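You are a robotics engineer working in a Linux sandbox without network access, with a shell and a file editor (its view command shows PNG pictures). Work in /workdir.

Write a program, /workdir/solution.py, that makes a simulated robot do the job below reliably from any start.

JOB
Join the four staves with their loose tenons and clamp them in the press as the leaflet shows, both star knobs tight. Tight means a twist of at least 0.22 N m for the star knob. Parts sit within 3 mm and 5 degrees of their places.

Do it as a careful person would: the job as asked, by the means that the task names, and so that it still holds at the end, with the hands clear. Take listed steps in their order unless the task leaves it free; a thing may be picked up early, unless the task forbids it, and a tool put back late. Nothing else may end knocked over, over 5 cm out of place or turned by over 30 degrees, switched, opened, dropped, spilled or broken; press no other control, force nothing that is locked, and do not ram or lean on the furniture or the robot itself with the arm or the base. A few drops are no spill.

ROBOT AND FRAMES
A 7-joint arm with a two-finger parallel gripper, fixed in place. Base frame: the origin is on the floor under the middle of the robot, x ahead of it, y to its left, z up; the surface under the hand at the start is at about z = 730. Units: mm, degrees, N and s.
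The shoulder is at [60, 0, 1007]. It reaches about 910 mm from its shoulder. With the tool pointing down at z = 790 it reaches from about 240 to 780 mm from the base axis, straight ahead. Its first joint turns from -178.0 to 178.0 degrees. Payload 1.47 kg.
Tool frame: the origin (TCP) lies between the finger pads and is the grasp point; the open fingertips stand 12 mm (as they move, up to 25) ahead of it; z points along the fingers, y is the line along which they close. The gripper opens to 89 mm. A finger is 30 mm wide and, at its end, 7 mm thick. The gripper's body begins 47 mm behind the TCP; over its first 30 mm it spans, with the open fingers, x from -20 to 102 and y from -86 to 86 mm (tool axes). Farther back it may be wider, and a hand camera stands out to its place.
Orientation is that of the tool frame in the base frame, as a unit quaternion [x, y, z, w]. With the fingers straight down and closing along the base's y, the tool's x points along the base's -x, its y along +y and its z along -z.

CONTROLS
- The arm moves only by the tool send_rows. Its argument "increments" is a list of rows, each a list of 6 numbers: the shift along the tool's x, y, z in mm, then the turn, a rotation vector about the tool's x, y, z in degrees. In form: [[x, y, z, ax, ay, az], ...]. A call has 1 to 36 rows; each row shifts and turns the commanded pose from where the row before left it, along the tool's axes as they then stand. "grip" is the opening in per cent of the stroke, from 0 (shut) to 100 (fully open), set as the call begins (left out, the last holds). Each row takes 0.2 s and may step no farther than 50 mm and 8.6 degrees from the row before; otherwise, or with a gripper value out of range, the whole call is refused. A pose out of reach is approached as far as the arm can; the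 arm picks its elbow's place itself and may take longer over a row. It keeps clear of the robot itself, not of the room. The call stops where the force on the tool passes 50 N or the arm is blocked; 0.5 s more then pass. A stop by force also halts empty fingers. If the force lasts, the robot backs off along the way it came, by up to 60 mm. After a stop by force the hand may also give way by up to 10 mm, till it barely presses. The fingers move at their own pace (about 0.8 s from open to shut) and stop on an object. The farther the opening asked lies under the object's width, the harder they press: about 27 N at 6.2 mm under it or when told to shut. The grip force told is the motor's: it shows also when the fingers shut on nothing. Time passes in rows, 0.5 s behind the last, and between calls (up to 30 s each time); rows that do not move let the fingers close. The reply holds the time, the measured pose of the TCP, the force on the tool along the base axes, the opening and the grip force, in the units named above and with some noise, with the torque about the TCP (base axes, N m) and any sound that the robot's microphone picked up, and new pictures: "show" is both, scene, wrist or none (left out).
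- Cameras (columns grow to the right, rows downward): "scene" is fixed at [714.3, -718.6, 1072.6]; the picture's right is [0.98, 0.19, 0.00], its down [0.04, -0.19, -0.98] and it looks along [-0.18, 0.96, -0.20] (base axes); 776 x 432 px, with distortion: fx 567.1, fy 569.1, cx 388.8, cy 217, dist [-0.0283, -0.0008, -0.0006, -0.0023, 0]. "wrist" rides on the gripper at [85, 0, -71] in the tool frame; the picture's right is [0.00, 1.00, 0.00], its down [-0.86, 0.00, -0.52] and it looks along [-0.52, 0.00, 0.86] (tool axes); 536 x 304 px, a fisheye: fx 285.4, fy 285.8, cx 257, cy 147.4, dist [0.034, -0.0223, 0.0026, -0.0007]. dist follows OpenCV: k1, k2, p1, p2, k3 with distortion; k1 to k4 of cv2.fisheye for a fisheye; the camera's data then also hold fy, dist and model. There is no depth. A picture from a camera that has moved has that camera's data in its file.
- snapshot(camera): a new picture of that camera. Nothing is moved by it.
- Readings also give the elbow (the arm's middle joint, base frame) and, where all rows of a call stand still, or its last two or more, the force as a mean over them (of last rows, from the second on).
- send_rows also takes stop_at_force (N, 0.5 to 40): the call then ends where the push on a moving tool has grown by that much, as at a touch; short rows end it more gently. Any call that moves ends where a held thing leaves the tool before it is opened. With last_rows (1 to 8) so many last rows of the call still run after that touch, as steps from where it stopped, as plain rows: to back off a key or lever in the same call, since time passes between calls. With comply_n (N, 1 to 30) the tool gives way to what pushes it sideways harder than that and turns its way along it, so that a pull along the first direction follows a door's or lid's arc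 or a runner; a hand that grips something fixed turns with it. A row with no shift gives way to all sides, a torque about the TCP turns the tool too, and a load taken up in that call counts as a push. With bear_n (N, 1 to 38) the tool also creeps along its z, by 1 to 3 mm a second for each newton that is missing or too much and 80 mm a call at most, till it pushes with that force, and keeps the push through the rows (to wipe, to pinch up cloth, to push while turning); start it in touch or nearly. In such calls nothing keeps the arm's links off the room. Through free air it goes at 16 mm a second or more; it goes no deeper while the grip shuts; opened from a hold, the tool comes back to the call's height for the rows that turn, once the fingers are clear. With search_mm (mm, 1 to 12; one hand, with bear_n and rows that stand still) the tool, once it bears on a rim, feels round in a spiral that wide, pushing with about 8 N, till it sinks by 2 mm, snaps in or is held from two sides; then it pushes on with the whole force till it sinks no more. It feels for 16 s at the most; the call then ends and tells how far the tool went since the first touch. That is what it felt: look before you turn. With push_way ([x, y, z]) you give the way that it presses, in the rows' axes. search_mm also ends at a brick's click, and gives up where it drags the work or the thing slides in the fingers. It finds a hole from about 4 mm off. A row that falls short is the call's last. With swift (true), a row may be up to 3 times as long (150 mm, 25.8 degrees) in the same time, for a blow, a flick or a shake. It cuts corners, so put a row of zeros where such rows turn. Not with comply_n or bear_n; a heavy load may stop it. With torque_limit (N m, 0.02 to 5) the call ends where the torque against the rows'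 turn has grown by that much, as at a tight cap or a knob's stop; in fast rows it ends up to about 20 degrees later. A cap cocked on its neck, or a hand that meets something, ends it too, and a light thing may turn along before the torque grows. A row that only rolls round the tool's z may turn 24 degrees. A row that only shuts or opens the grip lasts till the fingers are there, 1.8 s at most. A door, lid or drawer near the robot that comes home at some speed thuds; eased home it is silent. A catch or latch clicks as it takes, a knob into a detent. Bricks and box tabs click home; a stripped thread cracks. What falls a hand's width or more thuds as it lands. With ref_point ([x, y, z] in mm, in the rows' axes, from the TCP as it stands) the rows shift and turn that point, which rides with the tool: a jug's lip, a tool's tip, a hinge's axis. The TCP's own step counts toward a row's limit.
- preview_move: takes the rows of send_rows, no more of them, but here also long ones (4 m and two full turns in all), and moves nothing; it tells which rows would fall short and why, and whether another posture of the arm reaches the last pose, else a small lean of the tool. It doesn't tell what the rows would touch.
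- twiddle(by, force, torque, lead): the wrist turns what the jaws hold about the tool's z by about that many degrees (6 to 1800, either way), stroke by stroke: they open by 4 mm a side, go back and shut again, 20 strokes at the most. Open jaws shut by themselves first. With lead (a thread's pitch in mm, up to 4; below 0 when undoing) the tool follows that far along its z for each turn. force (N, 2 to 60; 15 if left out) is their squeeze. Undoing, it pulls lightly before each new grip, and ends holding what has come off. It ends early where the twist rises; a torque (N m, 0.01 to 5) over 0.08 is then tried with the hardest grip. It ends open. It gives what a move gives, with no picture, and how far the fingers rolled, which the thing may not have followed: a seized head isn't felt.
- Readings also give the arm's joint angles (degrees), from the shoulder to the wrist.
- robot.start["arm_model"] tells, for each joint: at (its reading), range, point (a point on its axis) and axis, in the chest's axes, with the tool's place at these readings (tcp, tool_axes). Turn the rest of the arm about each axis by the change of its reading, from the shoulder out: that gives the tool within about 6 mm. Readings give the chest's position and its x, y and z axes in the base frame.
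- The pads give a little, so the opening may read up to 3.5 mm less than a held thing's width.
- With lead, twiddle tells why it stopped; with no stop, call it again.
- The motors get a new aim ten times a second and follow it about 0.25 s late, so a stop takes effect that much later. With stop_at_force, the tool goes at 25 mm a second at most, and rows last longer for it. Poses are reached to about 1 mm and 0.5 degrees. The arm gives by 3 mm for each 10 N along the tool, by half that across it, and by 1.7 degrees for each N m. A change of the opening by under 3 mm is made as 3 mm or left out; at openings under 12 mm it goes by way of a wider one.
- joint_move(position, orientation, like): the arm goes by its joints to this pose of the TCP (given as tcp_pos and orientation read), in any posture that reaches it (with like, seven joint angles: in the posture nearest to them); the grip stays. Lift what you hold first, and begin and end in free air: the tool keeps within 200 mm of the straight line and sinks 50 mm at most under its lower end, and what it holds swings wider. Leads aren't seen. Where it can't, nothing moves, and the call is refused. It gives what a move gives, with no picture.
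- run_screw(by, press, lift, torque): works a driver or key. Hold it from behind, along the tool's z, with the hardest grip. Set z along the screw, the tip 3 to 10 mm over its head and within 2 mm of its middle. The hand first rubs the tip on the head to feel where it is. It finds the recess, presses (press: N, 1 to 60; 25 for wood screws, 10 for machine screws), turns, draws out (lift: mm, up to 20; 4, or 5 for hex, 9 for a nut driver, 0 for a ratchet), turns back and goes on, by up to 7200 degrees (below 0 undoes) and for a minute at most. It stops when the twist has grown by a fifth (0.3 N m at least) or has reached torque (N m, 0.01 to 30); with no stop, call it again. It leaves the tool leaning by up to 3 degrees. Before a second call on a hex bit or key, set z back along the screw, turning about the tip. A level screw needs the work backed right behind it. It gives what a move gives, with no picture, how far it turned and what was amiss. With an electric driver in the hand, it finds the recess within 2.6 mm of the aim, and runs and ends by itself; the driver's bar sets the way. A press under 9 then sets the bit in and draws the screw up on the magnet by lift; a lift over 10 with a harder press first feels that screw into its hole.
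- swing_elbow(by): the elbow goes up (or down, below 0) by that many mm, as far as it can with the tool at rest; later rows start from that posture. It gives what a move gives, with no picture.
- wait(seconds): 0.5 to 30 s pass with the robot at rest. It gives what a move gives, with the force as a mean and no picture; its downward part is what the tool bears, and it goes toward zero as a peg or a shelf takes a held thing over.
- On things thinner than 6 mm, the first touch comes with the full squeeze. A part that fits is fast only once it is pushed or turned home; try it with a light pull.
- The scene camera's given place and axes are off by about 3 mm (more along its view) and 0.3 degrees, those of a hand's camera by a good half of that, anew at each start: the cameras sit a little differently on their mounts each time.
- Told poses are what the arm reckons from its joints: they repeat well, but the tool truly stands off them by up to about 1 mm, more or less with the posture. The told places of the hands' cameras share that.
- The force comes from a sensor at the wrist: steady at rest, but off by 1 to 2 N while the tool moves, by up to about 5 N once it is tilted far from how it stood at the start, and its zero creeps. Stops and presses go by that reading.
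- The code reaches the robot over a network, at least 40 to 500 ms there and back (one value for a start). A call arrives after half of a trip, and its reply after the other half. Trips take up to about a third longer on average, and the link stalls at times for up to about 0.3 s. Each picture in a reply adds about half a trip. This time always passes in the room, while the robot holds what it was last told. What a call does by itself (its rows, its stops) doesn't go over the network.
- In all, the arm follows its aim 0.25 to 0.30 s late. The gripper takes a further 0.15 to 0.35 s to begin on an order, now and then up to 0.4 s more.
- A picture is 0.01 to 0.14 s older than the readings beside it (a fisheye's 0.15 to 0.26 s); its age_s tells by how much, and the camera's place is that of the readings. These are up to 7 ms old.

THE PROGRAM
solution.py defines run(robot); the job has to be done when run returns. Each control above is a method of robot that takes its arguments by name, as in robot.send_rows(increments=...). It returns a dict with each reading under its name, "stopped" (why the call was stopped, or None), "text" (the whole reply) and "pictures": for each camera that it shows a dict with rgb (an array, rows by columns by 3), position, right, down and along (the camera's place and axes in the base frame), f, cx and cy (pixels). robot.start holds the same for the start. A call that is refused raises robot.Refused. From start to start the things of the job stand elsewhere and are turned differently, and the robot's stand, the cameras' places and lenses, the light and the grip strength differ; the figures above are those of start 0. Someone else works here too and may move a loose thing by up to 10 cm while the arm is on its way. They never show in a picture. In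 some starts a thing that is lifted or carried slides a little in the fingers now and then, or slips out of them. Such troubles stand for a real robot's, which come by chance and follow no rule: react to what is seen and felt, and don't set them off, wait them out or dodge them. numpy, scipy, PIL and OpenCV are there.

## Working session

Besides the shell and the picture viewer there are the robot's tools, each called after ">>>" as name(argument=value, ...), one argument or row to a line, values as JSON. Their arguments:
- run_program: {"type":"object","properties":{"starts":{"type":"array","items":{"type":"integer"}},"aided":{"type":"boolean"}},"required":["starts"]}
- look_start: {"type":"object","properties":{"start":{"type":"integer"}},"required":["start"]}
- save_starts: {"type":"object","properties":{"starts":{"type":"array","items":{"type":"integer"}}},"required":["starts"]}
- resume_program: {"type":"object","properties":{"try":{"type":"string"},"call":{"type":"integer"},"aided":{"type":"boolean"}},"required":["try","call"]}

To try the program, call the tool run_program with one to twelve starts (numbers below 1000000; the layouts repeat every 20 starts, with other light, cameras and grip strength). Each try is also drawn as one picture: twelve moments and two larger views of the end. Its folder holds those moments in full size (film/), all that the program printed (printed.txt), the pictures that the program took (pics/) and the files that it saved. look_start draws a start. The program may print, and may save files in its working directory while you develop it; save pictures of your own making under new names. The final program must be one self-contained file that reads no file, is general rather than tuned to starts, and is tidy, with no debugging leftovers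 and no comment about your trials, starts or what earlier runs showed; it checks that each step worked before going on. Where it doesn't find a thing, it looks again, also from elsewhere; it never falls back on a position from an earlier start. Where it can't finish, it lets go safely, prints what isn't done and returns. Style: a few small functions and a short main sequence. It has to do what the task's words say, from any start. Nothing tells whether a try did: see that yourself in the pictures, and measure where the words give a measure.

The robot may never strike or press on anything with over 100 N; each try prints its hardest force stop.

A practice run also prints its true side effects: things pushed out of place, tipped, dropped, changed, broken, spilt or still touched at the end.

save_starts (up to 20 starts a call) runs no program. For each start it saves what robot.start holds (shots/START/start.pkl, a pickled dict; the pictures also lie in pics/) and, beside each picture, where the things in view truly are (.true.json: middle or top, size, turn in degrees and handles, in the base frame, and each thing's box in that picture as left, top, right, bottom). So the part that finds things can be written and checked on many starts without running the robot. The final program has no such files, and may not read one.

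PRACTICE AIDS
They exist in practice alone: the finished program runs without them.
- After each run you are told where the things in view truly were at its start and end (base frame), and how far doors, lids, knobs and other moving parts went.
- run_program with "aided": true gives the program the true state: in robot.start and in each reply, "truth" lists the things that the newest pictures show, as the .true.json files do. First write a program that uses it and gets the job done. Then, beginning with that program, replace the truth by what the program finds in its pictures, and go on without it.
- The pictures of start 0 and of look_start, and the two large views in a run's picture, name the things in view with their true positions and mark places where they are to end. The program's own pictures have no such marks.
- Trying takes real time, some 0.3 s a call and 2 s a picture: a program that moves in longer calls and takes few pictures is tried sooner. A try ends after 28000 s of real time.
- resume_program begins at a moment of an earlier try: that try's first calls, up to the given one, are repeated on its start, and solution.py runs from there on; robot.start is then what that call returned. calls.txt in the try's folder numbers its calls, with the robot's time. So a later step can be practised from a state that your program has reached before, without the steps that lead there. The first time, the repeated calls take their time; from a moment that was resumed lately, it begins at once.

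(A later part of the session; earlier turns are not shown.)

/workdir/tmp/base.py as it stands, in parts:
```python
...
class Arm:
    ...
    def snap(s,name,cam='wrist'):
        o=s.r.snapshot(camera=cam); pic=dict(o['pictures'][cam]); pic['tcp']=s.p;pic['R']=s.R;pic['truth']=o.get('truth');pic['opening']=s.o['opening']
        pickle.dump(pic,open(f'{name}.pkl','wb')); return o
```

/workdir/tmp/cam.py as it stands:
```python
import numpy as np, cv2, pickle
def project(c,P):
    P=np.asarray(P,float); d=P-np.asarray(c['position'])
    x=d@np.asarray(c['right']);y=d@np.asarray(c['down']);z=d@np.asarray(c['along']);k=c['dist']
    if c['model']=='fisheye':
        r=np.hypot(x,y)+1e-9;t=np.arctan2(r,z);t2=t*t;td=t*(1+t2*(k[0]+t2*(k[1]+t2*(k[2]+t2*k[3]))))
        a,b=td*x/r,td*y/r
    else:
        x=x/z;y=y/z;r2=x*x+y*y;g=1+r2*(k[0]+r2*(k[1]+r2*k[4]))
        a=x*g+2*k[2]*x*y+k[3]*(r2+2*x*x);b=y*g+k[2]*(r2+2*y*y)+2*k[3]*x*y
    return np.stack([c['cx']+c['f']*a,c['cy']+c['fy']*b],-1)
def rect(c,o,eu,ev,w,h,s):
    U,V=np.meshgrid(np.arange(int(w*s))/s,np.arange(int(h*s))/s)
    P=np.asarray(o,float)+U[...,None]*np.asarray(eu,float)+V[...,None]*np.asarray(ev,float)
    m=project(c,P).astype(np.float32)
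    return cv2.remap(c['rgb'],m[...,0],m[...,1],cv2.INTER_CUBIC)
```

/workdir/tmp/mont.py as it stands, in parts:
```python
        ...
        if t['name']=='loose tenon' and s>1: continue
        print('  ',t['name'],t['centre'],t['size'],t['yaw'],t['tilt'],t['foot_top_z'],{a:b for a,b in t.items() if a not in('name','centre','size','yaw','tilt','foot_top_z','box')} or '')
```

View /workdir/tmp/a.png

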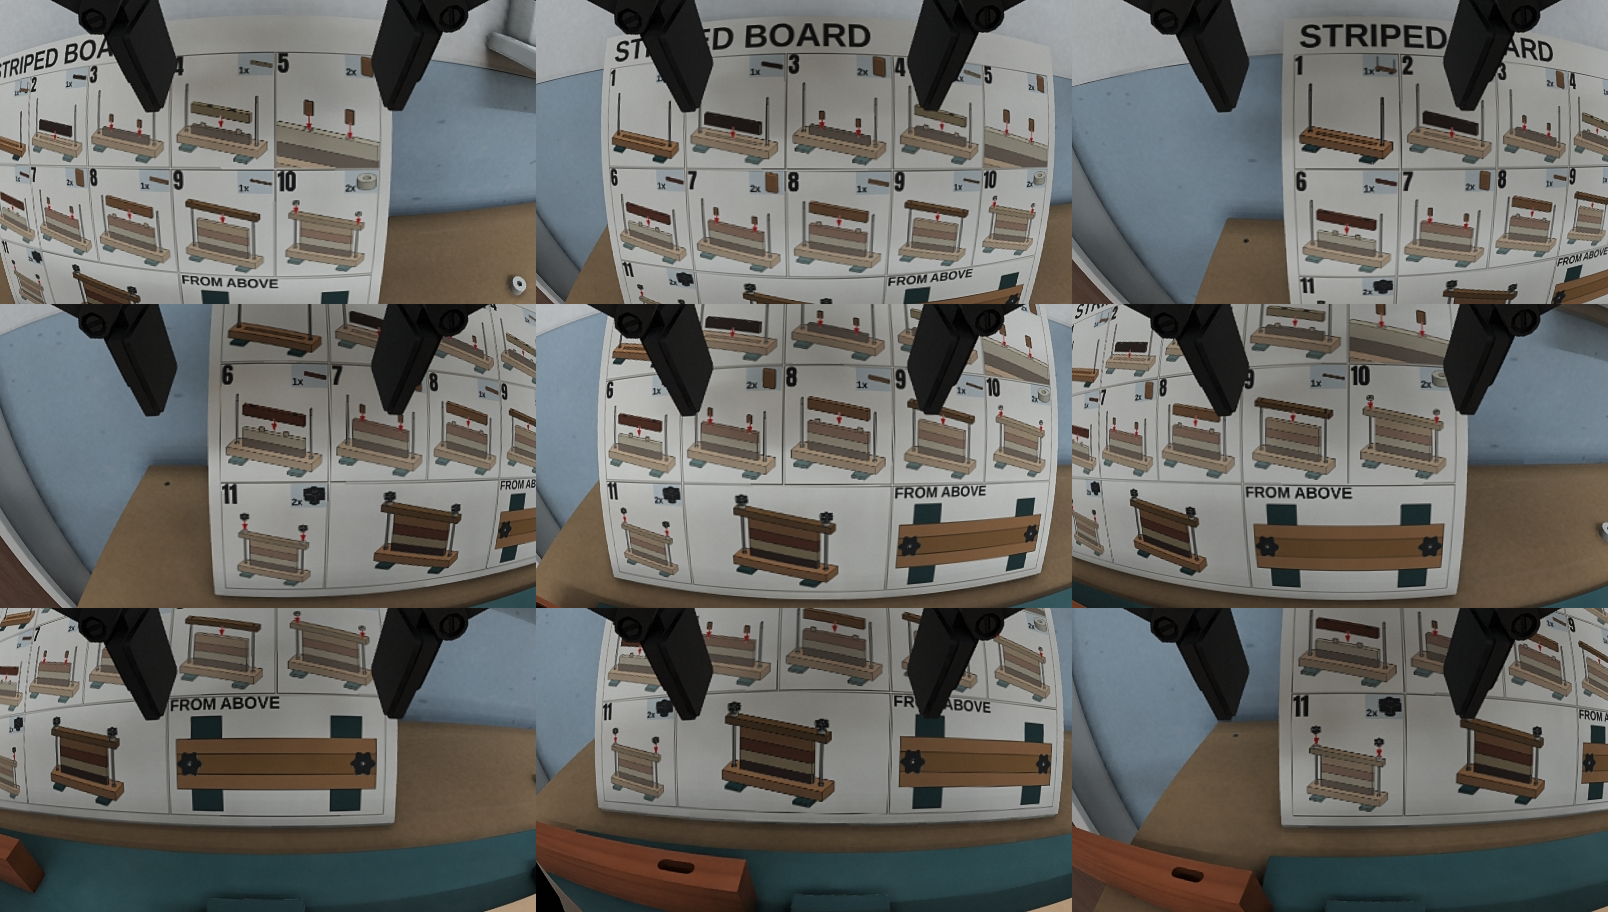

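```bash
cd /workdir/tmp; python3 - <<'E'
from cam import *
import json
def L(k): return pickle.load(open(f'../runs/003_start12/leaf{k}.pkl','rb'))['rgb'][::-1,::-1]
def z(k,x0,y0,w=110,h=115): return cv2.resize(L(k)[y0:y0+h,x0:x0+w],None,fx=3.2,fy=3.2,interpolation=cv2.INTER_LANCZOS4)
r1=[z(1,150,55),z(1,245,55),z(0,170,55),z(0,272,55)]
r2=[z(2,220,165),z(2,325,165),z(1,245,165),z(7,180,85)]
im=np.vstack([np.hstack(r1),np.hstack(r2)])
cv2.imwrite('a.png',np.clip(im*1.5,0,255).astype(np.uint8)[:,:,::-1])
rows={}
for s in range(20):
    d=pickle.load(open(f'../shots/{s}/start.pkl','rb'));c=d['pictures']['wrist']
    for t in json.load(open(f'../shots/{s}/pics/000_wrist.true.json'))['things']:
        if 'stave' in t['name'] and 'box' in t and t['box'][0]>0 and t['box'][2]<536 and t['box'][1]>0 and 'beech' not in t['name']:
            a=np.radians(t['yaw']);eu=np.array([np.cos(a),np.sin(a),0]);ev=np.array([np.sin(a),-np.cos(a),0])
            o=np.array([*t['centre'][:2],t['foot_top_z'][1]])-eu*125-ev*15
            im=rect(c,o,eu,ev,250,30,2); im=np.clip(im*(2.2 if 'walnut' in t['name'] else 1.2),0,255).astype(np.uint8)
            cv2.putText(im,f"{s} {t['yaw']:.0f}",(2,12),0,.45,(255,255,0),1)
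            im[:8,250]=255
            rows.setdefault(t['name'],[]).append(im)
n=max(len(v) for v in rows.values())
cv2.imwrite('b.png',np.hstack([np.vstack(v+[v[0]*0]*(n-len(v))) for v in rows.values()])[:,:,::-1])
E
```

```text
(no output)
```

View /workdir/tmp/a.png

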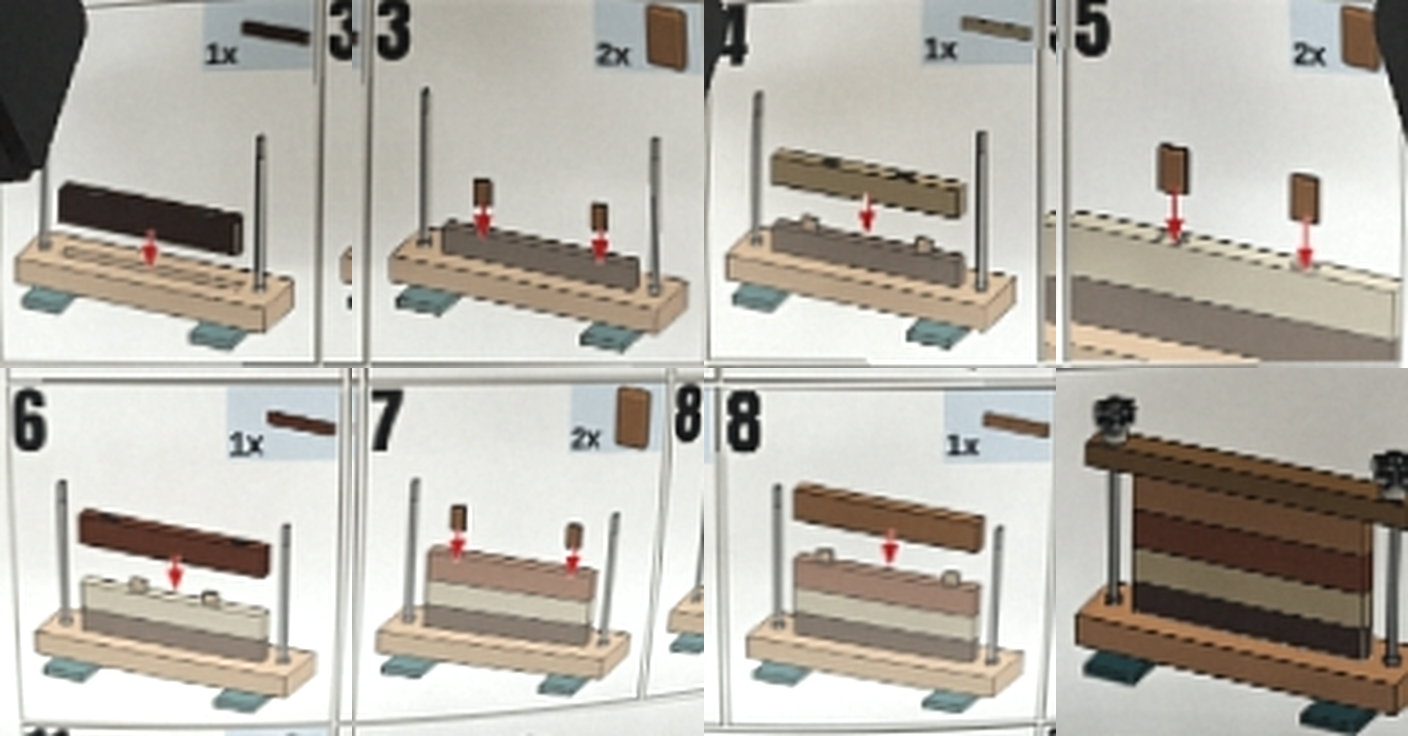

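View /workdir/tmp/b.png

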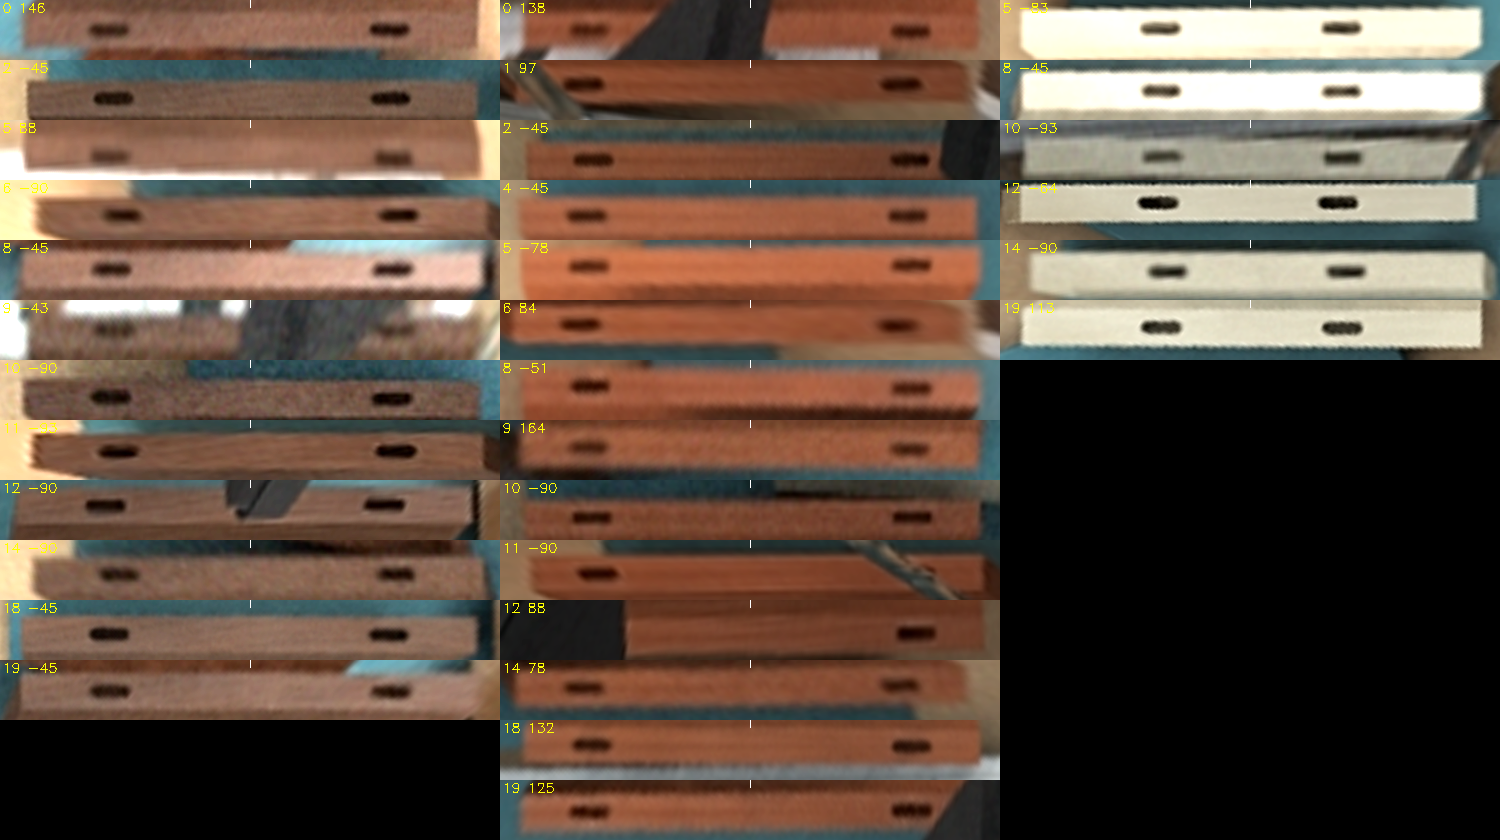

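```bash
cd /workdir
cat > tmp/base.py <<'E'
import numpy as np, cv2, pickle, json, time
from scipy.spatial.transform import Rotation as Rot
def Rdown(yaw):
    "tool down; camera looks toward the base direction yaw (deg)"
    return Rot.from_euler('z',yaw,degrees=True).as_matrix()@np.diag([-1.,1,-1])
def rot(ax,d): return Rot.from_euler(ax,d,degrees=True).as_matrix()
class Arm:
    def __init__(s,robot):
        s.r=robot; s.take(robot.start); s.sync()
    def sync(s): s.cp=s.p.copy(); s.cR=s.R.copy()
    def take(s,o):
        s.o=o; s.p=np.array(o['tcp_pos'],float); s.R=Rot.from_quat(o['orientation']).as_matrix(); return o
    def rows(s,p,R,step=40,ang=8):
        rv=Rot.from_matrix(s.cR.T@R).as_rotvec(degrees=True); d=np.array(p,float)-s.cp
        n=max(1,int(np.ceil(max(np.linalg.norm(d)/step,np.linalg.norm(rv)/ang))))
        out=[];Q=s.cR.copy();dR=Rot.from_rotvec(rv/n,degrees=True).as_matrix()
        for i in range(n):
            out.append([*(Q.T@d/n),*(rv/n)]);Q=Q@dR
        return [[float(x) for x in r] for r in out]
    def rep(s,tag,p=None,R=None):
        e='' if p is None else f"err {np.round(s.p-p,1)} {np.round(Rot.from_matrix(s.R@R.T).as_rotvec(degrees=True),2)}"
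        print(tag,s.o['tcp_pos'],e,'F',s.o['ft_force'],'M',s.o['moment'],'op',s.o['opening'],s.o['finger_force'],'t',s.o['time'],s.o['stopped'] or '')
    def go(s,p,R=None,step=40,still=0,tag='go',**k):
        R=s.cR if R is None else R; p=np.array(p,float)
        rows=s.rows(p,R,step)+[[0.]*6]*still
        s.cp=p;s.cR=R
        while rows:
            s.take(s.r.send_rows(increments=rows[:36],**k)); rows=rows[36:]
            if s.o['stopped']: s.sync();break
        s.rep(tag,p,R)
        return s.o
    def fine(s,p,R,n=2,**k):
        p=np.array(p,float); s.go(p,R,still=1,**k)
        for i in range(n):
            s.go(s.cp+p-s.p,R@s.R.T@s.cR,still=1,tag=' fine'); s.rep('   res',p,R)
    def grip(s,mm,n=5):
        s.take(s.r.send_rows(increments=[[0.]*6]*n,grip=min(100,mm/.89))); s.rep('grip')
    def snap(s,name,cam='wrist'):
        o=s.r.snapshot(camera=cam); pic=dict(o['pictures'][cam]); pic['tcp']=s.p;pic['R']=s.R;pic['truth']=o.get('truth');pic['opening']=s.o['opening'];pic['J']=s.o['joint angles']
        pickle.dump(pic,open(f'{name}.pkl','wb')); return o
E
cat tmp/base.py > solution.py; cat >> solution.py <<'E'
def run(robot):
    a=Arm(robot)
    c=robot.start['pictures']['scene']
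    p=c['position']+c['along']*520+np.array([0,0,20.]); print(p)
    yaw=np.degrees(np.arctan2(c['along'][1],c['along'][0]))
    p[2]=1050
    a.go([370,127,1120]); a.fine(p,Rdown(yaw+90),n=4); print(a.o['text'])
    a.snap('g0','scene')
    a.grip(0); a.snap('g1','scene')
    a.fine(p,Rdown(yaw+180),n=3); a.snap('g2','scene'); a.snap('w0')
    a.grip(30); a.snap('g3','scene'); a.snap('w1')
    a.grip(50); a.snap('g4','scene'); a.snap('w2')
    a.grip(89); a.snap('g5','scene'); a.snap('w3')
    for d in (.2,.2,.2,.2,-.2,-.2,-.2,-.2): a.go(a.cp+[d,0,0],still=1)
    print(robot.preview_move(increments=[[0,0,600,0,0,0]]))
E
```

```text
(no output)
```

>>> run_program(
  starts=[10],
)

```text
start 10: the program ran to its end; ended at 39 s after 33 calls; force stops 0; side effects: none; picture: runs/004_start10/film.png
truly, at the start (base frame, mm): walnut stave middle [455.0, 224.0, 761.0], turned -90.0 degrees; loose tenon middle [516.0, -405.0, 760.0], turned -90.0 degrees; loose tenon middle [516.0, -455.0, 760.0], turned -90.0 degrees; maple stave middle [608.0, 20.0, 757.0], turned -93.0 degrees; loose tenon middle [516.0, -505.0, 760.0], turned -90.0 degrees; loose tenon middle [564.0, -405.0, 760.0], turned -90.0 degrees; cherry stave middle [565.0, 145.0, 758.0], turned -90.0 degrees; loose tenon middle [564.0, -455.0, 760.0], turned -90.0 degrees; loose tenon middle [564.0, -505.0, 760.0], turned -90.0 degrees; beech stave middle [415.0, 145.0, 759.0], turned -90.0 degrees; clamp bar middle [350.0, -160.0, 751.0], turned -90.0 degrees; nylon spacer middle [283.0, -257.0, 741.0], turned -136.0 degrees; nylon spacer middle [393.0, -522.0, 745.0], turned -162.0 degrees; star knob middle [338.0, -476.0, 752.0], turned 35.0 degrees; star knob middle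 [684.0, -491.0, 741.0], turned 57.0 degrees
truly, at the end (base frame, mm): walnut stave middle [455.0, 224.0, 761.0], turned -90.0 degrees; loose tenon middle [516.0, -405.0, 760.0], turned -90.0 degrees; maple stave middle [608.0, 20.0, 757.0], turned -93.0 degrees; cherry stave middle [565.0, 145.0, 758.0], turned -90.0 degrees; beech stave middle [415.0, 145.0, 759.0], turned -90.0 degrees; clamp bar middle [350.0, -160.0, 751.0], turned -90.0 degrees; nylon spacer middle [283.0, -257.0, 741.0], turned -136.0 degrees
0.0] op 0.0 22.5 t 15.1 
 fine [223.0, 292.6, 1049.7] err [-2.  -2.7 -0.8] [ -0.21   0.1  -11.91] F [0.2, 0.1, -0.3] M [-0.01, 0.03, 0.0] op 0.0 22.3 t 16.1 
   res [223.0, 292.6, 1049.7] err [-1.3 -1.8 -0.3] [-0.1   0.05 -5.95] F [0.2, 0.1, -0.3] M [-0.01, 0.03, 0.0] op 0.0 22.3 t 16.1 
 fine [221.9, 292.0, 1049.6] err [-4.4 -5.1 -1.2] [ -0.31   0.15 -17.86] F [0.2, 0.0, 0.1] M [-0.01, 0.03, 0.0] op 0.0 22.8 t 17.2 
   res [221.9, 292.0, 1049.6] err [-2.4 -2.4 -0.4] [-0.1   0.05 -5.95] F [0.2, 0.0, 0.1] M [-0.01, 0.03, 0.0] op 0.0 22.8 t 17.2 
 fine [221.2, 291.2, 1049.7] err [-7.5 -8.3 -1.5] [ -0.41   0.2  -23.3 ] F [0.2, 0.1, -0.2] M [-0.01, 0.03, 0.0] op 0.0 22.8 t 18.3 
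   res [221.2, 291.2, 1049.7] err [-3.1 -3.2 -0.3] [-0.1   0.05 -5.44] F [0.2, 0.1, -0.2] M [-0.01, 0.03, 0.0] op 0.0 22.8 t 18.3 
grip [221.3, 291.3, 1049.7]  F [0.2, 0.1, -0.2] M [-0.01, 0.03, 0.0] op 30.0 0.0 t 21.4 
grip [221.3, 291.3, 1049.7]  F [0.1, 0.2, -0.2] M [-0.03, 0.03, 0.0] op 49.9 0.1 t 24.5 
grip [221.3, 291.3, 1049.7]  F [0.2, 0.1, -0.1] M [-0.01, 0.04, 0.0] op 88.9 0.0 t 27.9 
go [221.3, 291.3, 1049.7] err [-7.6 -8.2 -1.5] [ -0.41   0.2  -23.3 ] F [0.2, 0.1, -0.1] M [-0.01, 0.05, 0.0] op 88.9 0.1 t 30.0 
go [221.3, 291.3, 1049.7] err [-7.8 -8.2 -1.5] [ -0.41   0.2  -23.3 ] F [0.2, 0.2, -0.1] M [-0.03, 0.03, 0.0] op 88.9 0.0 t 31.2 
go [221.3, 291.3, 1049.7] err [-8.  -8.2 -1.5] [ -0.41   0.2  -23.3 ] F [0.2, 0.1, -0.2] M [-0.02, 0.04, 0.0] op 88.9 0.2 t 32.4 
go [222.0, 290.6, 1049.7] err [-7.5 -8.9 -1.5] [ -0.41   0.2  -23.3 ] F [0.1, 0.0, -0.3] M [0.0, 0.02, 0.0] op 88.9 0.1 t 33.7 
go [222.0, 290.7, 1049.7] err [-7.3 -8.8 -1.5] [ -0.41   0.2  -23.3 ] F [0.2, -0.1, -0.2] M [0.02, 0.03, 0.0] op 88.9 0.1 t 34.9 
go [221.5, 291.2, 1049.6] err [-7.6 -8.3 -1.6] [ -0.41   0.2  -23.3 ] F [0.3, 0.1, 0.0] M [-0.01, 0.05, 0.01] op 88.9 0.2 t 36.1 
go [221.5, 291.2, 1049.6] err [-7.4 -8.3 -1.6] [ -0.41   0.2  -23.3 ] F [0.3, -0.1, 0.0] M [0.02, 0.04, 0.0] op 88.9 0.1 t 37.4 
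go [221.5, 291.2, 1049.6] err [-7.2 -8.3 -1.6] [ -0.41   0.2  -23.3 ] F [0.3, -0.1, 0.1] M [0.01, 0.05, 0.0] op 88.9 0.0 t 38.6 
{'stopped': None, 'text': 'would fall short: row 1 (row 1: joint 1, 2, 7 at its end (1 is at the shoulder); short by 477.0 mm and 0.0 degrees; another posture of the arm reaches the last pose)', 'would fall short': 'row 1 (row 1: joint 1, 2, 7 at its end (1 is at the shoulder); short by 477.0 mm and 0.0 degrees; another posture of the arm reaches the last pose)', 'pictures': {}}
```

```bash
cd /workdir; cut -c1-700 $(ls -d runs/* | tail -1)/printed.txt
```

```text
[ 224.312  294.392 1080.008]
go [369.4, 126.9, 1119.4] err [-0.6 -0.1 -0.6] [0. 0. 0.] F [-0.3, 0.0, 0.0] M [-0.01, -0.04, 0.0] op 88.9 0.1 t 0.9 
go [223.9, 294.8, 1049.5] err [-0.4  0.4 -0.5] [ 0.18 -0.18 -0.19] F [0.3, 0.5, 0.1] M [-0.08, 0.05, 0.0] op 88.9 0.1 t 3.2 
 fine [225.8, 294.1, 1050.5] err [1.1 0.1 0. ] [-0.04  0.11  0.1 ] F [0.3, 0.6, -0.3] M [-0.1, 0.04, 0.01] op 88.9 0.1 t 4.5 
   res [225.8, 294.1, 1050.5] err [ 1.5 -0.3  0.5] [-0.22  0.29  0.28] F [0.3, 0.6, -0.3] M [-0.1, 0.04, 0.01] op 88.9 0.1 t 4.5 
 fine [224.3, 294.0, 1049.8] err [ 1.1 -0.3 -0.2] [ 0.11  0.04 -0.2 ] F [0.4, 0.2, -0.1] M [-0.03, 0.06, 0.0] op 88.9 0.1 t 5.7 
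   res [224.3, 294.0, 1049.8] err [-0.  -0.4 -0.2] [ 0.15 -0.07 -0.29] F [0.4, 0.2, -0.1] M [-0.03, 0.06, 0.0] op 88.9 0.1 t 5.7 
 fine [223.5, 295.0, 1049.6] err [ 0.3  0.3 -0.6] [ 0.15 -0.07  0.09] F [0.1, 0.5, 0.0] M [-0.08, 0.02, 0.0] op 88.9 0.1 t 6.9 
   res [223.5, 295.0, 1049.6] err [-0.8  0.6 -0.4] [ 0.04 -0.11  0.28] F [0.1, 0.5, 0.0] M [-0.08, 0.02, 0.0] op 88.9 0.1 t 6.9 
 fine [224.2, 294.1, 1050.5] err [ 0.1  0.  -0.1] [-0.08  0.22 -0.21] F [0.2, 0.1, -0.1] M [-0.01, 0.03, 0.0] op 88.9 0.0 t 8.2 
   res [224.2, 294.1, 1050.5] err [-0.1 -0.3  0.5] [-0.22  0.29 -0.29] F [0.2, 0.1, -0.1] M [-0.01, 0.03, 0.0] op 88.9 0.0 t 8.2 
time: 8.2
tcp_pos: [224.2, 294.1, 1050.5]
orientation: [-0.329, 0.944, -0.001, -0.003]
ft_force: [0.2, 0.1, -0.1]
moment: [-0.01, 0.03, 0.0]
opening: 88.9
finger_force: 0.0
joint angles: [82.8, -29.1, -17.3, 129.0, -8.2, 79.3, -149.3]
elbow: [63.0, -100.1, 1287.0]
joints allow a turn about the tool's z of: [350.0, -80.0]
chest position: [0.0, 0.1, 1007.0]
chest axes: [[1.0, 0.0, 0.0], [0.0, 1.0, 0.0], [0.0, 0.0, 1.0]]
grip [224.2, 294.2, 1050.6]  F [0.3, 0.1, 0.0] M [-0.03, 0.04, 0.0] op 0.0 22.7 t 11.4 
go [223.6, 293.5, 1049.5] err [-0.7 -0.9 -0.5] [-0.1   0.05 -5.95] F [0.2, 0.3, -0.2] M [-0.05, 0.03, 0.0] op 0.0 22.5 t 15.1 
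 fine [223.0, 292.6, 1049.7] err [-2.  -2.7 -0.8] [ -0.21   0.1  -11.91] F [0.2, 0.1, -0.3] M [-0.01, 0.03, 0.0] op 0.0 22.3 t 16.1 
   res [223.0, 292.6, 1049.7] err [-1.3 -1.8 -0.3] [-0.1   0.05 -5.95] F [0.2, 0.1, -0.3] M [-0.01, 0.03, 0.0] op 0.0 22.3 t 16.1 
 fine [221.9, 292.0, 1049.6] err [-4.4 -5.1 -1.2] [ -0.31   0.15 -17.86] F [0.2, 0.0, 0.1] M [-0.01, 0.03, 0.0] op 0.0 22.8 t 17.2 
   res [221.9, 292.0, 1049.6] err [-2.4 -2.4 -0.4] [-0.1   0.05 -5.95] F [0.2, 0.0, 0.1] M [-0.01, 0.03, 0.0] op 0.0 22.8 t 17.2 
 fine [221.2, 291.2, 1049.7] err [-7.5 -8.3 -1.5] [ -0.41   0.2  -23.3 ] F [0.2, 0.1, -0.2] M [-0.01, 0.03, 0.0] op 0.0 22.8 t 18.3 
   res [221.2, 291.2, 1049.7] err [-3.1 -3.2 -0.3] [-0.1   0.05 -5.44] F [0.2, 0.1, -0.2] M [-0.01, 0.03, 0.0] op 0.0 22.8 t 18.3 
grip [221.3, 291.3, 1049.7]  F [0.2, 0.1, -0.2] M [-0.01, 0.03, 0.0] op 30.0 0.0 t 21.4 
grip [221.3, 291.3, 1049.7]  F [0.1, 0.2, -0.2] M [-0.03, 0.03, 0.0] op 49.9 0.1 t 24.5 
grip [221.3, 291.3, 1049.7]  F [0.2, 0.1, -0.1] M [-0.01, 0.04, 0.0] op 88.9 0.0 t 27.9 
go [221.3, 291.3, 1049.7] err [-7.6 -8.2 -1.5] [ -0.41   0.2  -23.3 ] F [0.2, 0.1, -0.1] M [-0.01, 0.05, 0.0] op 88.9 0.1 t 30.0 
go [221.3, 291.3, 1049.7] err [-7.8 -8.2 -1.5] [ -0.41   0.2  -23.3 ] F [0.2, 0.2, -0.1] M [-0.03, 0.03, 0.0] op 88.9 0.0 t 31.2 
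go [221.3, 291.3, 1049.7] err [-8.  -8.2 -1.5] [ -0.41   0.2  -23.3 ] F [0.2, 0.1, -0.2] M [-0.02, 0.04, 0.0] op 88.9 0.2 t 32.4 
go [222.0, 290.6, 1049.7] err [-7.5 -8.9 -1.5] [ -0.41   0.2  -23.3 ] F [0.1, 0.0, -0.3] M [0.0, 0.02, 0.0] op 88.9 0.1 t 33.7 
go [222.0, 290.7, 1049.7] err [-7.3 -8.8 -1.5] [ -0.41   0.2  -23.3 ] F [0.2, -0.1, -0.2] M [0.02, 0.03, 0.0] op 88.9 0.1 t 34.9 
go [221.5, 291.2, 1049.6] err [-7.6 -8.3 -1.6] [ -0.41   0.2  -23.3 ] F [0.3, 0.1, 0.0] M [-0.01, 0.05, 0.01] op 88.9 0.2 t 36.1 
go [221.5, 291.2, 1049.6] err [-7.4 -8.3 -1.6] [ -0.41   0.2  -23.3 ] F [0.3, -0.1, 0.0] M [0.02, 0.04, 0.0] op 88.9 0.1 t 37.4 
go [221.5, 291.2, 1049.6] err [-7.2 -8.3 -1.6] [ -0.41   0.2  -23.3 ] F [0.3, -0.1, 0.1] M [0.01, 0.05, 0.0] op 88.9 0.0 t 38.6 
{'stopped': None, 'text': 'would fall short: row 1 (row 1: joint 1, 2, 7 at its end (1 is at the shoulder); short by 477.0 mm and 0.0 degrees; another posture of the arm reaches the last pose)', 'would fall short': 'row 1 (row 1: joint 1, 2, 7 at its end (1 is at the shoulder); short by 477.0 mm and 0.0 degrees; another posture of the arm reaches the last pose)', 'pictures': {}}
```

```bash
cd /workdir/tmp; python3 - <<'E'
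from cam import *
ims=[]
for k in (0,1,2,3,4,5):
    c=pickle.load(open(f'../runs/004_start10/g{k}.pkl','rb'))
    R=c['R']; al=np.array(c['along'])
    ax=0 if abs(R[:,0]@al)<abs(R[:,1]@al) else 1
    eu=R[:,ax]; ev=R[:,2]
    s=1.7
    im=rect(c,c['tcp']-eu*130-ev*220,eu,ev,260,260,s).copy()
    im=np.clip(im*1.3,0,255).astype(np.uint8)
    for t in range(-120,121,20):
        cv2.line(im,(int((t+130)*s),0),(int((t+130)*s),1000),(255,0,0) if t==0 else (0,255,0),1) if t%40==0 else None
        if t%40==0: cv2.putText(im,str(t),(int((t+130)*s)+1,10),0,.35,(255,255,0))
    for t in range(-200,41,40):
        cv2.line(im,(0,int((t+220)*s)),(1000,int((t+220)*s)),(255,0,0) if t==0 else (0,255,0),1); cv2.putText(im,str(t),(0,int((t+220)*s)-2),0,.35,(255,255,0))
    cv2.putText(im,'xy'[ax],(400,430),0,1,(255,255,0))
    ims.append(im); print(k,ax,R.T@(c['tcp']-c['position']))
cv2.imwrite('a.png',np.vstack([np.hstack(ims[i*3:i*3+3]) for i in range(2)])[:,:,::-1])
E
```

```text
0 0 [  -3.61247104 -470.33237465  231.54130822]
1 0 [  -3.06512861 -470.84691996  230.24124946]
2 1 [468.7808477  -40.63758742 232.77427547]
3 1 [468.75212604 -40.77606122 232.77400448]
4 1 [468.75212604 -40.77606122 232.77400448]
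5 1 [468.75212604 -40.77606122 232.77400448]
```

View /workdir/tmp/a.png

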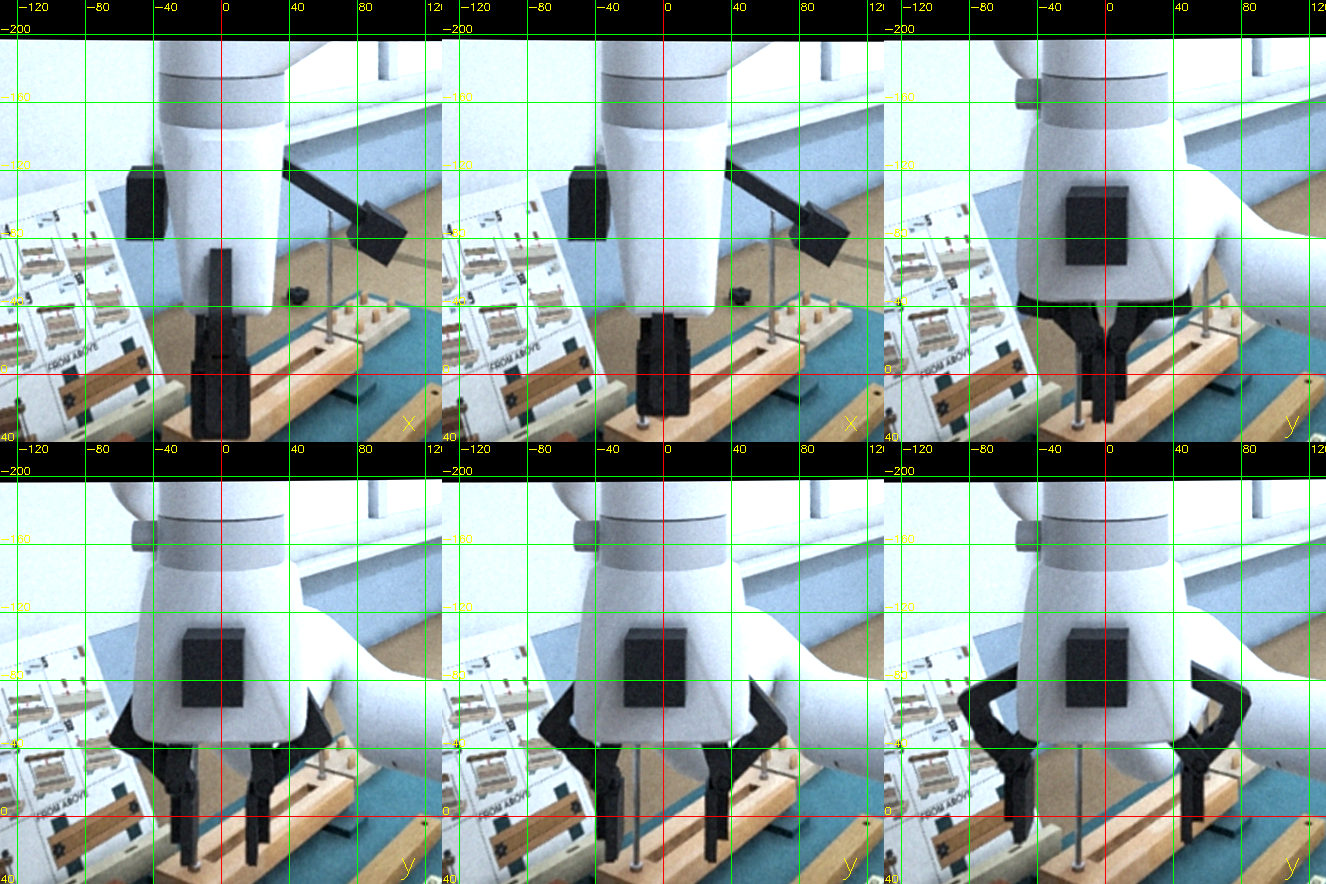

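```bash
cd /workdir
cat >> tmp/base.py <<'E'
    def jm(s,p,R,j7):
        az=np.degrees(np.arctan2(p[1],p[0]-60))
        s.take(s.r.joint_move(position=[float(x) for x in p],orientation=Rot.from_matrix(R).as_quat().tolist(),like=[az,0,0,105,0,75,j7])); s.sync(); s.rep('jm',np.array(p),R); print(s.o['joint angles'])
    def look(s,target,dist,yaw,name,tilt=0):
        R=Rdown(yaw)@rot('y',tilt); al=R@np.array([-.4,0,.916])
        s.go(np.array(target)-al*dist-R@np.array([85,0,-71]),R,still=2); print(s.o['joint angles']); s.snap(name)
E
cat tmp/base.py > solution.py; cat >> solution.py <<'E'
def run(robot):
    a=Arm(robot)
    a.go([308,362,1080])
    a.jm([450,0,1080],Rdown(-90),-90)
    a.go([505,-110,1080]); a.snap('p0')
    a.go([505,-110,900],still=2); a.snap('p1')
    a.go([505,-110,830],still=2); a.snap('p2')
    a.go([505,-180,830],still=2); a.snap('p3')
    a.go([505,-110,830]); a.go([505,-110,1020])
    a.go([505,-250,1010],still=2); a.snap('r0')
    a.go([505,-405,1020])
    a.go([540,-430,830],still=2); a.snap('t0')
    a.go([516,-405,800],still=2); a.snap('t1')
    a.go([452,-425,810],still=2); a.snap('k0')
    a.go([572,-535,810],still=2); a.snap('s0')
    a.go([350,-400,850]); a.go([350,-280,810],still=2); a.snap('b0')
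    a.go([350,-110,850],Rdown(-150)); a.go([380,-110,850],Rdown(-150));print(a.o['joint angles'])
    a.go([380,100,850],Rdown(-90)); a.go([490,100,830],still=2); a.snap('m0')
    a.go([490,100,1080]); a.go([505,-110,1080],Rdown(-180));  a.snap('p4');print(a.o['joint angles'])
    a.go([505,-110,900],still=2); a.snap('p5')
    a.go([470,-110,830],still=2); a.snap('p6')
    a.go([470,-110,1080]);a.go([470,-400,1080]); a.go([480,-405,820],still=2); a.snap('t2')
    a.go([400,-400,800],still=2); a.snap('k1')
E
```

```text
(no output)
```

>>> run_program(
  starts=[12],
  aided=true,
)

```text
start 12: the program ran to its end; ended at 67 s after 44 calls; force stops 0; side effects: none; picture: runs/005_start12/film.png
truly, at the start (base frame, mm): walnut stave middle [490.0, 195.0, 761.0], turned -90.0 degrees; loose tenon middle [516.0, -355.0, 760.0], turned -90.0 degrees; loose tenon middle [516.0, -405.0, 760.0], turned -90.0 degrees; maple stave middle [328.0, 178.0, 757.0], turned -64.0 degrees; loose tenon middle [516.0, -455.0, 760.0], turned -90.0 degrees; loose tenon middle [564.0, -355.0, 760.0], turned -90.0 degrees; cherry stave middle [579.0, 267.0, 758.0], turned 88.0 degrees; loose tenon middle [564.0, -405.0, 760.0], turned -90.0 degrees; loose tenon middle [564.0, -455.0, 760.0], turned -90.0 degrees; beech stave middle [415.0, 195.0, 759.0], turned -90.0 degrees; clamp bar middle [350.0, -110.0, 751.0], turned -90.0 degrees; nylon spacer middle [572.0, -515.0, 745.0], turned 41.0 degrees; nylon spacer middle [690.0, -325.0, 735.0], turned 26.0 degrees; star knob middle [292.0, -247.0, 752.0], turned 45.0 degrees; star knob middle [452.0, -399.0, 752.0], turned -46.0 degrees
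truly, at the end (base frame, mm): walnut stave middle [490.0, 195.0, 761.0], turned -90.0 degrees; loose tenon middle [516.0, -355.0, 760.0], turned -90.0 degrees; loose tenon middle [516.0, -405.0, 760.0], turned -90.0 degrees; maple stave middle [328.0, 178.0, 757.0], turned -64.0 degrees; loose tenon middle [516.0, -455.0, 760.0], turned -90.0 degrees; loose tenon middle [564.0, -355.0, 760.0], turned -90.0 degrees; cherry stave middle [579.0, 267.0, 758.0], turned 88.0 degrees; loose tenon middle [564.0, -405.0, 760.0], turned -90.0 degrees; loose tenon middle [564.0, -455.0, 760.0], turned -90.0 degrees; beech stave middle [415.0, 195.0, 759.0], turned -90.0 degrees; clamp bar middle [350.0, -110.0, 751.0], turned -90.0 degrees; nylon spacer middle [572.0, -515.0, 745.0], turned 41.0 degrees; nylon spacer middle [690.0, -325.0, 735.0], turned 26.0 degrees; star knob middle [292.0, -247.0, 752.0], turned 45.0 degrees; star knob middle [452.0, -399.0, 752.0], turned -46.0 degrees; tenon block middle [540.0, -405.0, 749.0], turned -90.0 degrees
2, 0.8, 0.0] M [-0.12, 0.03, 0.0] op 88.8 0.0 t 20.1 
go [542.4, -427.9, 830.0] err [2.4 2.1 0. ] [-0.08 -0.08  0.16] F [-0.1, -0.3, -0.2] M [0.04, -0.03, 0.0] op 88.8 0.0 t 22.4 
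go [518.4, -404.1, 800.2] err [2.4 0.9 0.2] [-0.08 -0.08  0.16] F [-0.2, 0.3, -0.3] M [-0.04, -0.04, 0.0] op 88.8 0.0 t 24.6 
go [454.5, -423.8, 810.0] err [2.5 1.2 0. ] [-0.08 -0.08  0.16] F [0.1, 0.0, 0.0] M [0.0, 0.0, 0.0] op 88.8 0.0 t 26.8 
go [560.8, -521.1, 809.9] err [-11.2  13.9  -0.1] [-0.08  0.08  0.16] F [0.2, -0.1, -0.3] M [0.02, 0.02, -0.01] op 88.8 0.1 t 29.5 
go [338.2, -387.0, 849.6] err [-11.8  13.   -0.4] [-0.16 -0.16  0.32] F [0.1, -0.2, -0.3] M [0.03, 0.01, -0.01] op 88.8 0.1 t 32.7 
go [337.3, -267.2, 809.9] err [-12.7  12.8  -0.1] [-0.08 -0.08  0.16] F [-0.1, 0.1, -0.1] M [-0.01, -0.03, -0.01] op 88.8 0.0 t 34.8 
go [335.6, -97.0, 849.5] err [-14.4  13.   -0.5] [-0.16 -0.28  0.16] F [0.1, 0.4, -0.1] M [-0.04, 0.0, 0.0] op 88.8 0.2 t 37.8 
go [366.5, -97.0, 849.3] err [-13.5  13.   -0.7] [0.22 0.06 0.16] F [-0.1, -0.2, -0.3] M [0.04, -0.02, 0.0] op 88.8 0.1 t 38.9 
[-18.3, -17.5, 0.7, 156.2, 0.5, 41.6, -48.2]
go [364.5, 113.4, 849.7] err [-15.5  13.4  -0.3] [-0.08  0.08  0.32] F [-0.1, 0.3, -0.5] M [-0.05, -0.01, 0.0] op 88.8 0.1 t 41.5 
go [475.8, 113.5, 829.7] err [-14.2  13.5  -0.3] [-0.    0.16  0.08] F [-0.3, 0.3, -0.4] M [-0.04, -0.05, -0.01] op 88.8 0.0 t 43.5 
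go [475.3, 114.0, 1079.7] err [-14.7  14.   -0.3] [-0.    0.16  0.16] F [-0.5, 0.0, -0.6] M [0.01, -0.09, -0.01] op 88.8 0.0 t 46.3 
go [492.1, -96.3, 1080.1] err [-12.9  13.7   0.1] [-0.11 -0.11  0.23] F [-0.3, -0.2, -0.1] M [0.02, -0.07, -0.01] op 88.8 0.2 t 49.8 
[-11.6, -7.1, -0.9, 106.2, -0.2, 80.8, -12.6]
go [491.2, -95.7, 899.6] err [-13.8  14.3  -0.4] [-0.11 -0.11  0.34] F [-0.2, -0.2, -0.2] M [0.03, -0.04, -0.01] op 88.8 0.2 t 52.6 
go [456.3, -96.4, 829.2] err [-13.7  13.6  -0.8] [-0.11 -0.11  0.34] F [-0.1, -0.1, 0.0] M [0.01, -0.02, -0.01] op 88.8 0.1 t 54.7 
go [456.1, -95.8, 1079.1] err [-13.9  14.2  -0.9] [-0.11 -0.11  0.34] F [-0.1, 0.1, -0.5] M [0.0, -0.03, -0.01] op 88.8 0.1 t 57.5 
go [458.9, -385.6, 1080.0] err [-11.1  14.4   0. ] [-0.11 -0.    0.34] F [-0.1, 0.4, -0.5] M [-0.06, -0.03, -0.01] op 88.8 0.1 t 60.7 
go [467.6, -390.8, 820.5] err [-12.4  14.2   0.5] [-0.11 -0.    0.34] F [-0.2, 0.2, -0.1] M [-0.02, -0.03, -0.01] op 88.8 0.0 t 64.2 
go [387.8, -386.0, 800.2] err [-12.2  14.    0.2] [-0.11 -0.    0.34] F [0.2, 0.3, -0.3] M [-0.03, 0.03, -0.01] op 88.8 0.1 t 66.6
```

```bash
cd /workdir; R=$(ls -d runs/* | tail -1); grep '^\[' $R/printed.txt; cd tmp; cat > mm.py <<'E'
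import sys,pickle,cv2,numpy as np
run=sys.argv[1]; names=sys.argv[2:]; ims=[]
for n in names:
    im=pickle.load(open(f'{run}/{n}.pkl','rb'))['rgb'].copy(); im=cv2.resize(im,(536,304)); cv2.putText(im,n,(3,15),0,.55,(255,255,0),1); ims.append(im)
while len(ims)%3: ims.append(ims[0]*0)
cv2.imwrite('/workdir/tmp/a.png',np.vstack([np.hstack(ims[i:i+3]) for i in range(0,len(ims),3)])[:,:,::-1])
E
python3 mm.py ../$R p0 p1 p2 p3 r0 t0 t1 k0 s0 b0 m0 p5 p6 t2 k1
```

```text
[0.3, -17.2, -0.4, 116.0, -0.1, 81.2, -89.7]
[-18.3, -17.5, 0.7, 156.2, 0.5, 41.6, -48.2]
[-11.6, -7.1, -0.9, 106.2, -0.2, 80.8, -12.6]
```

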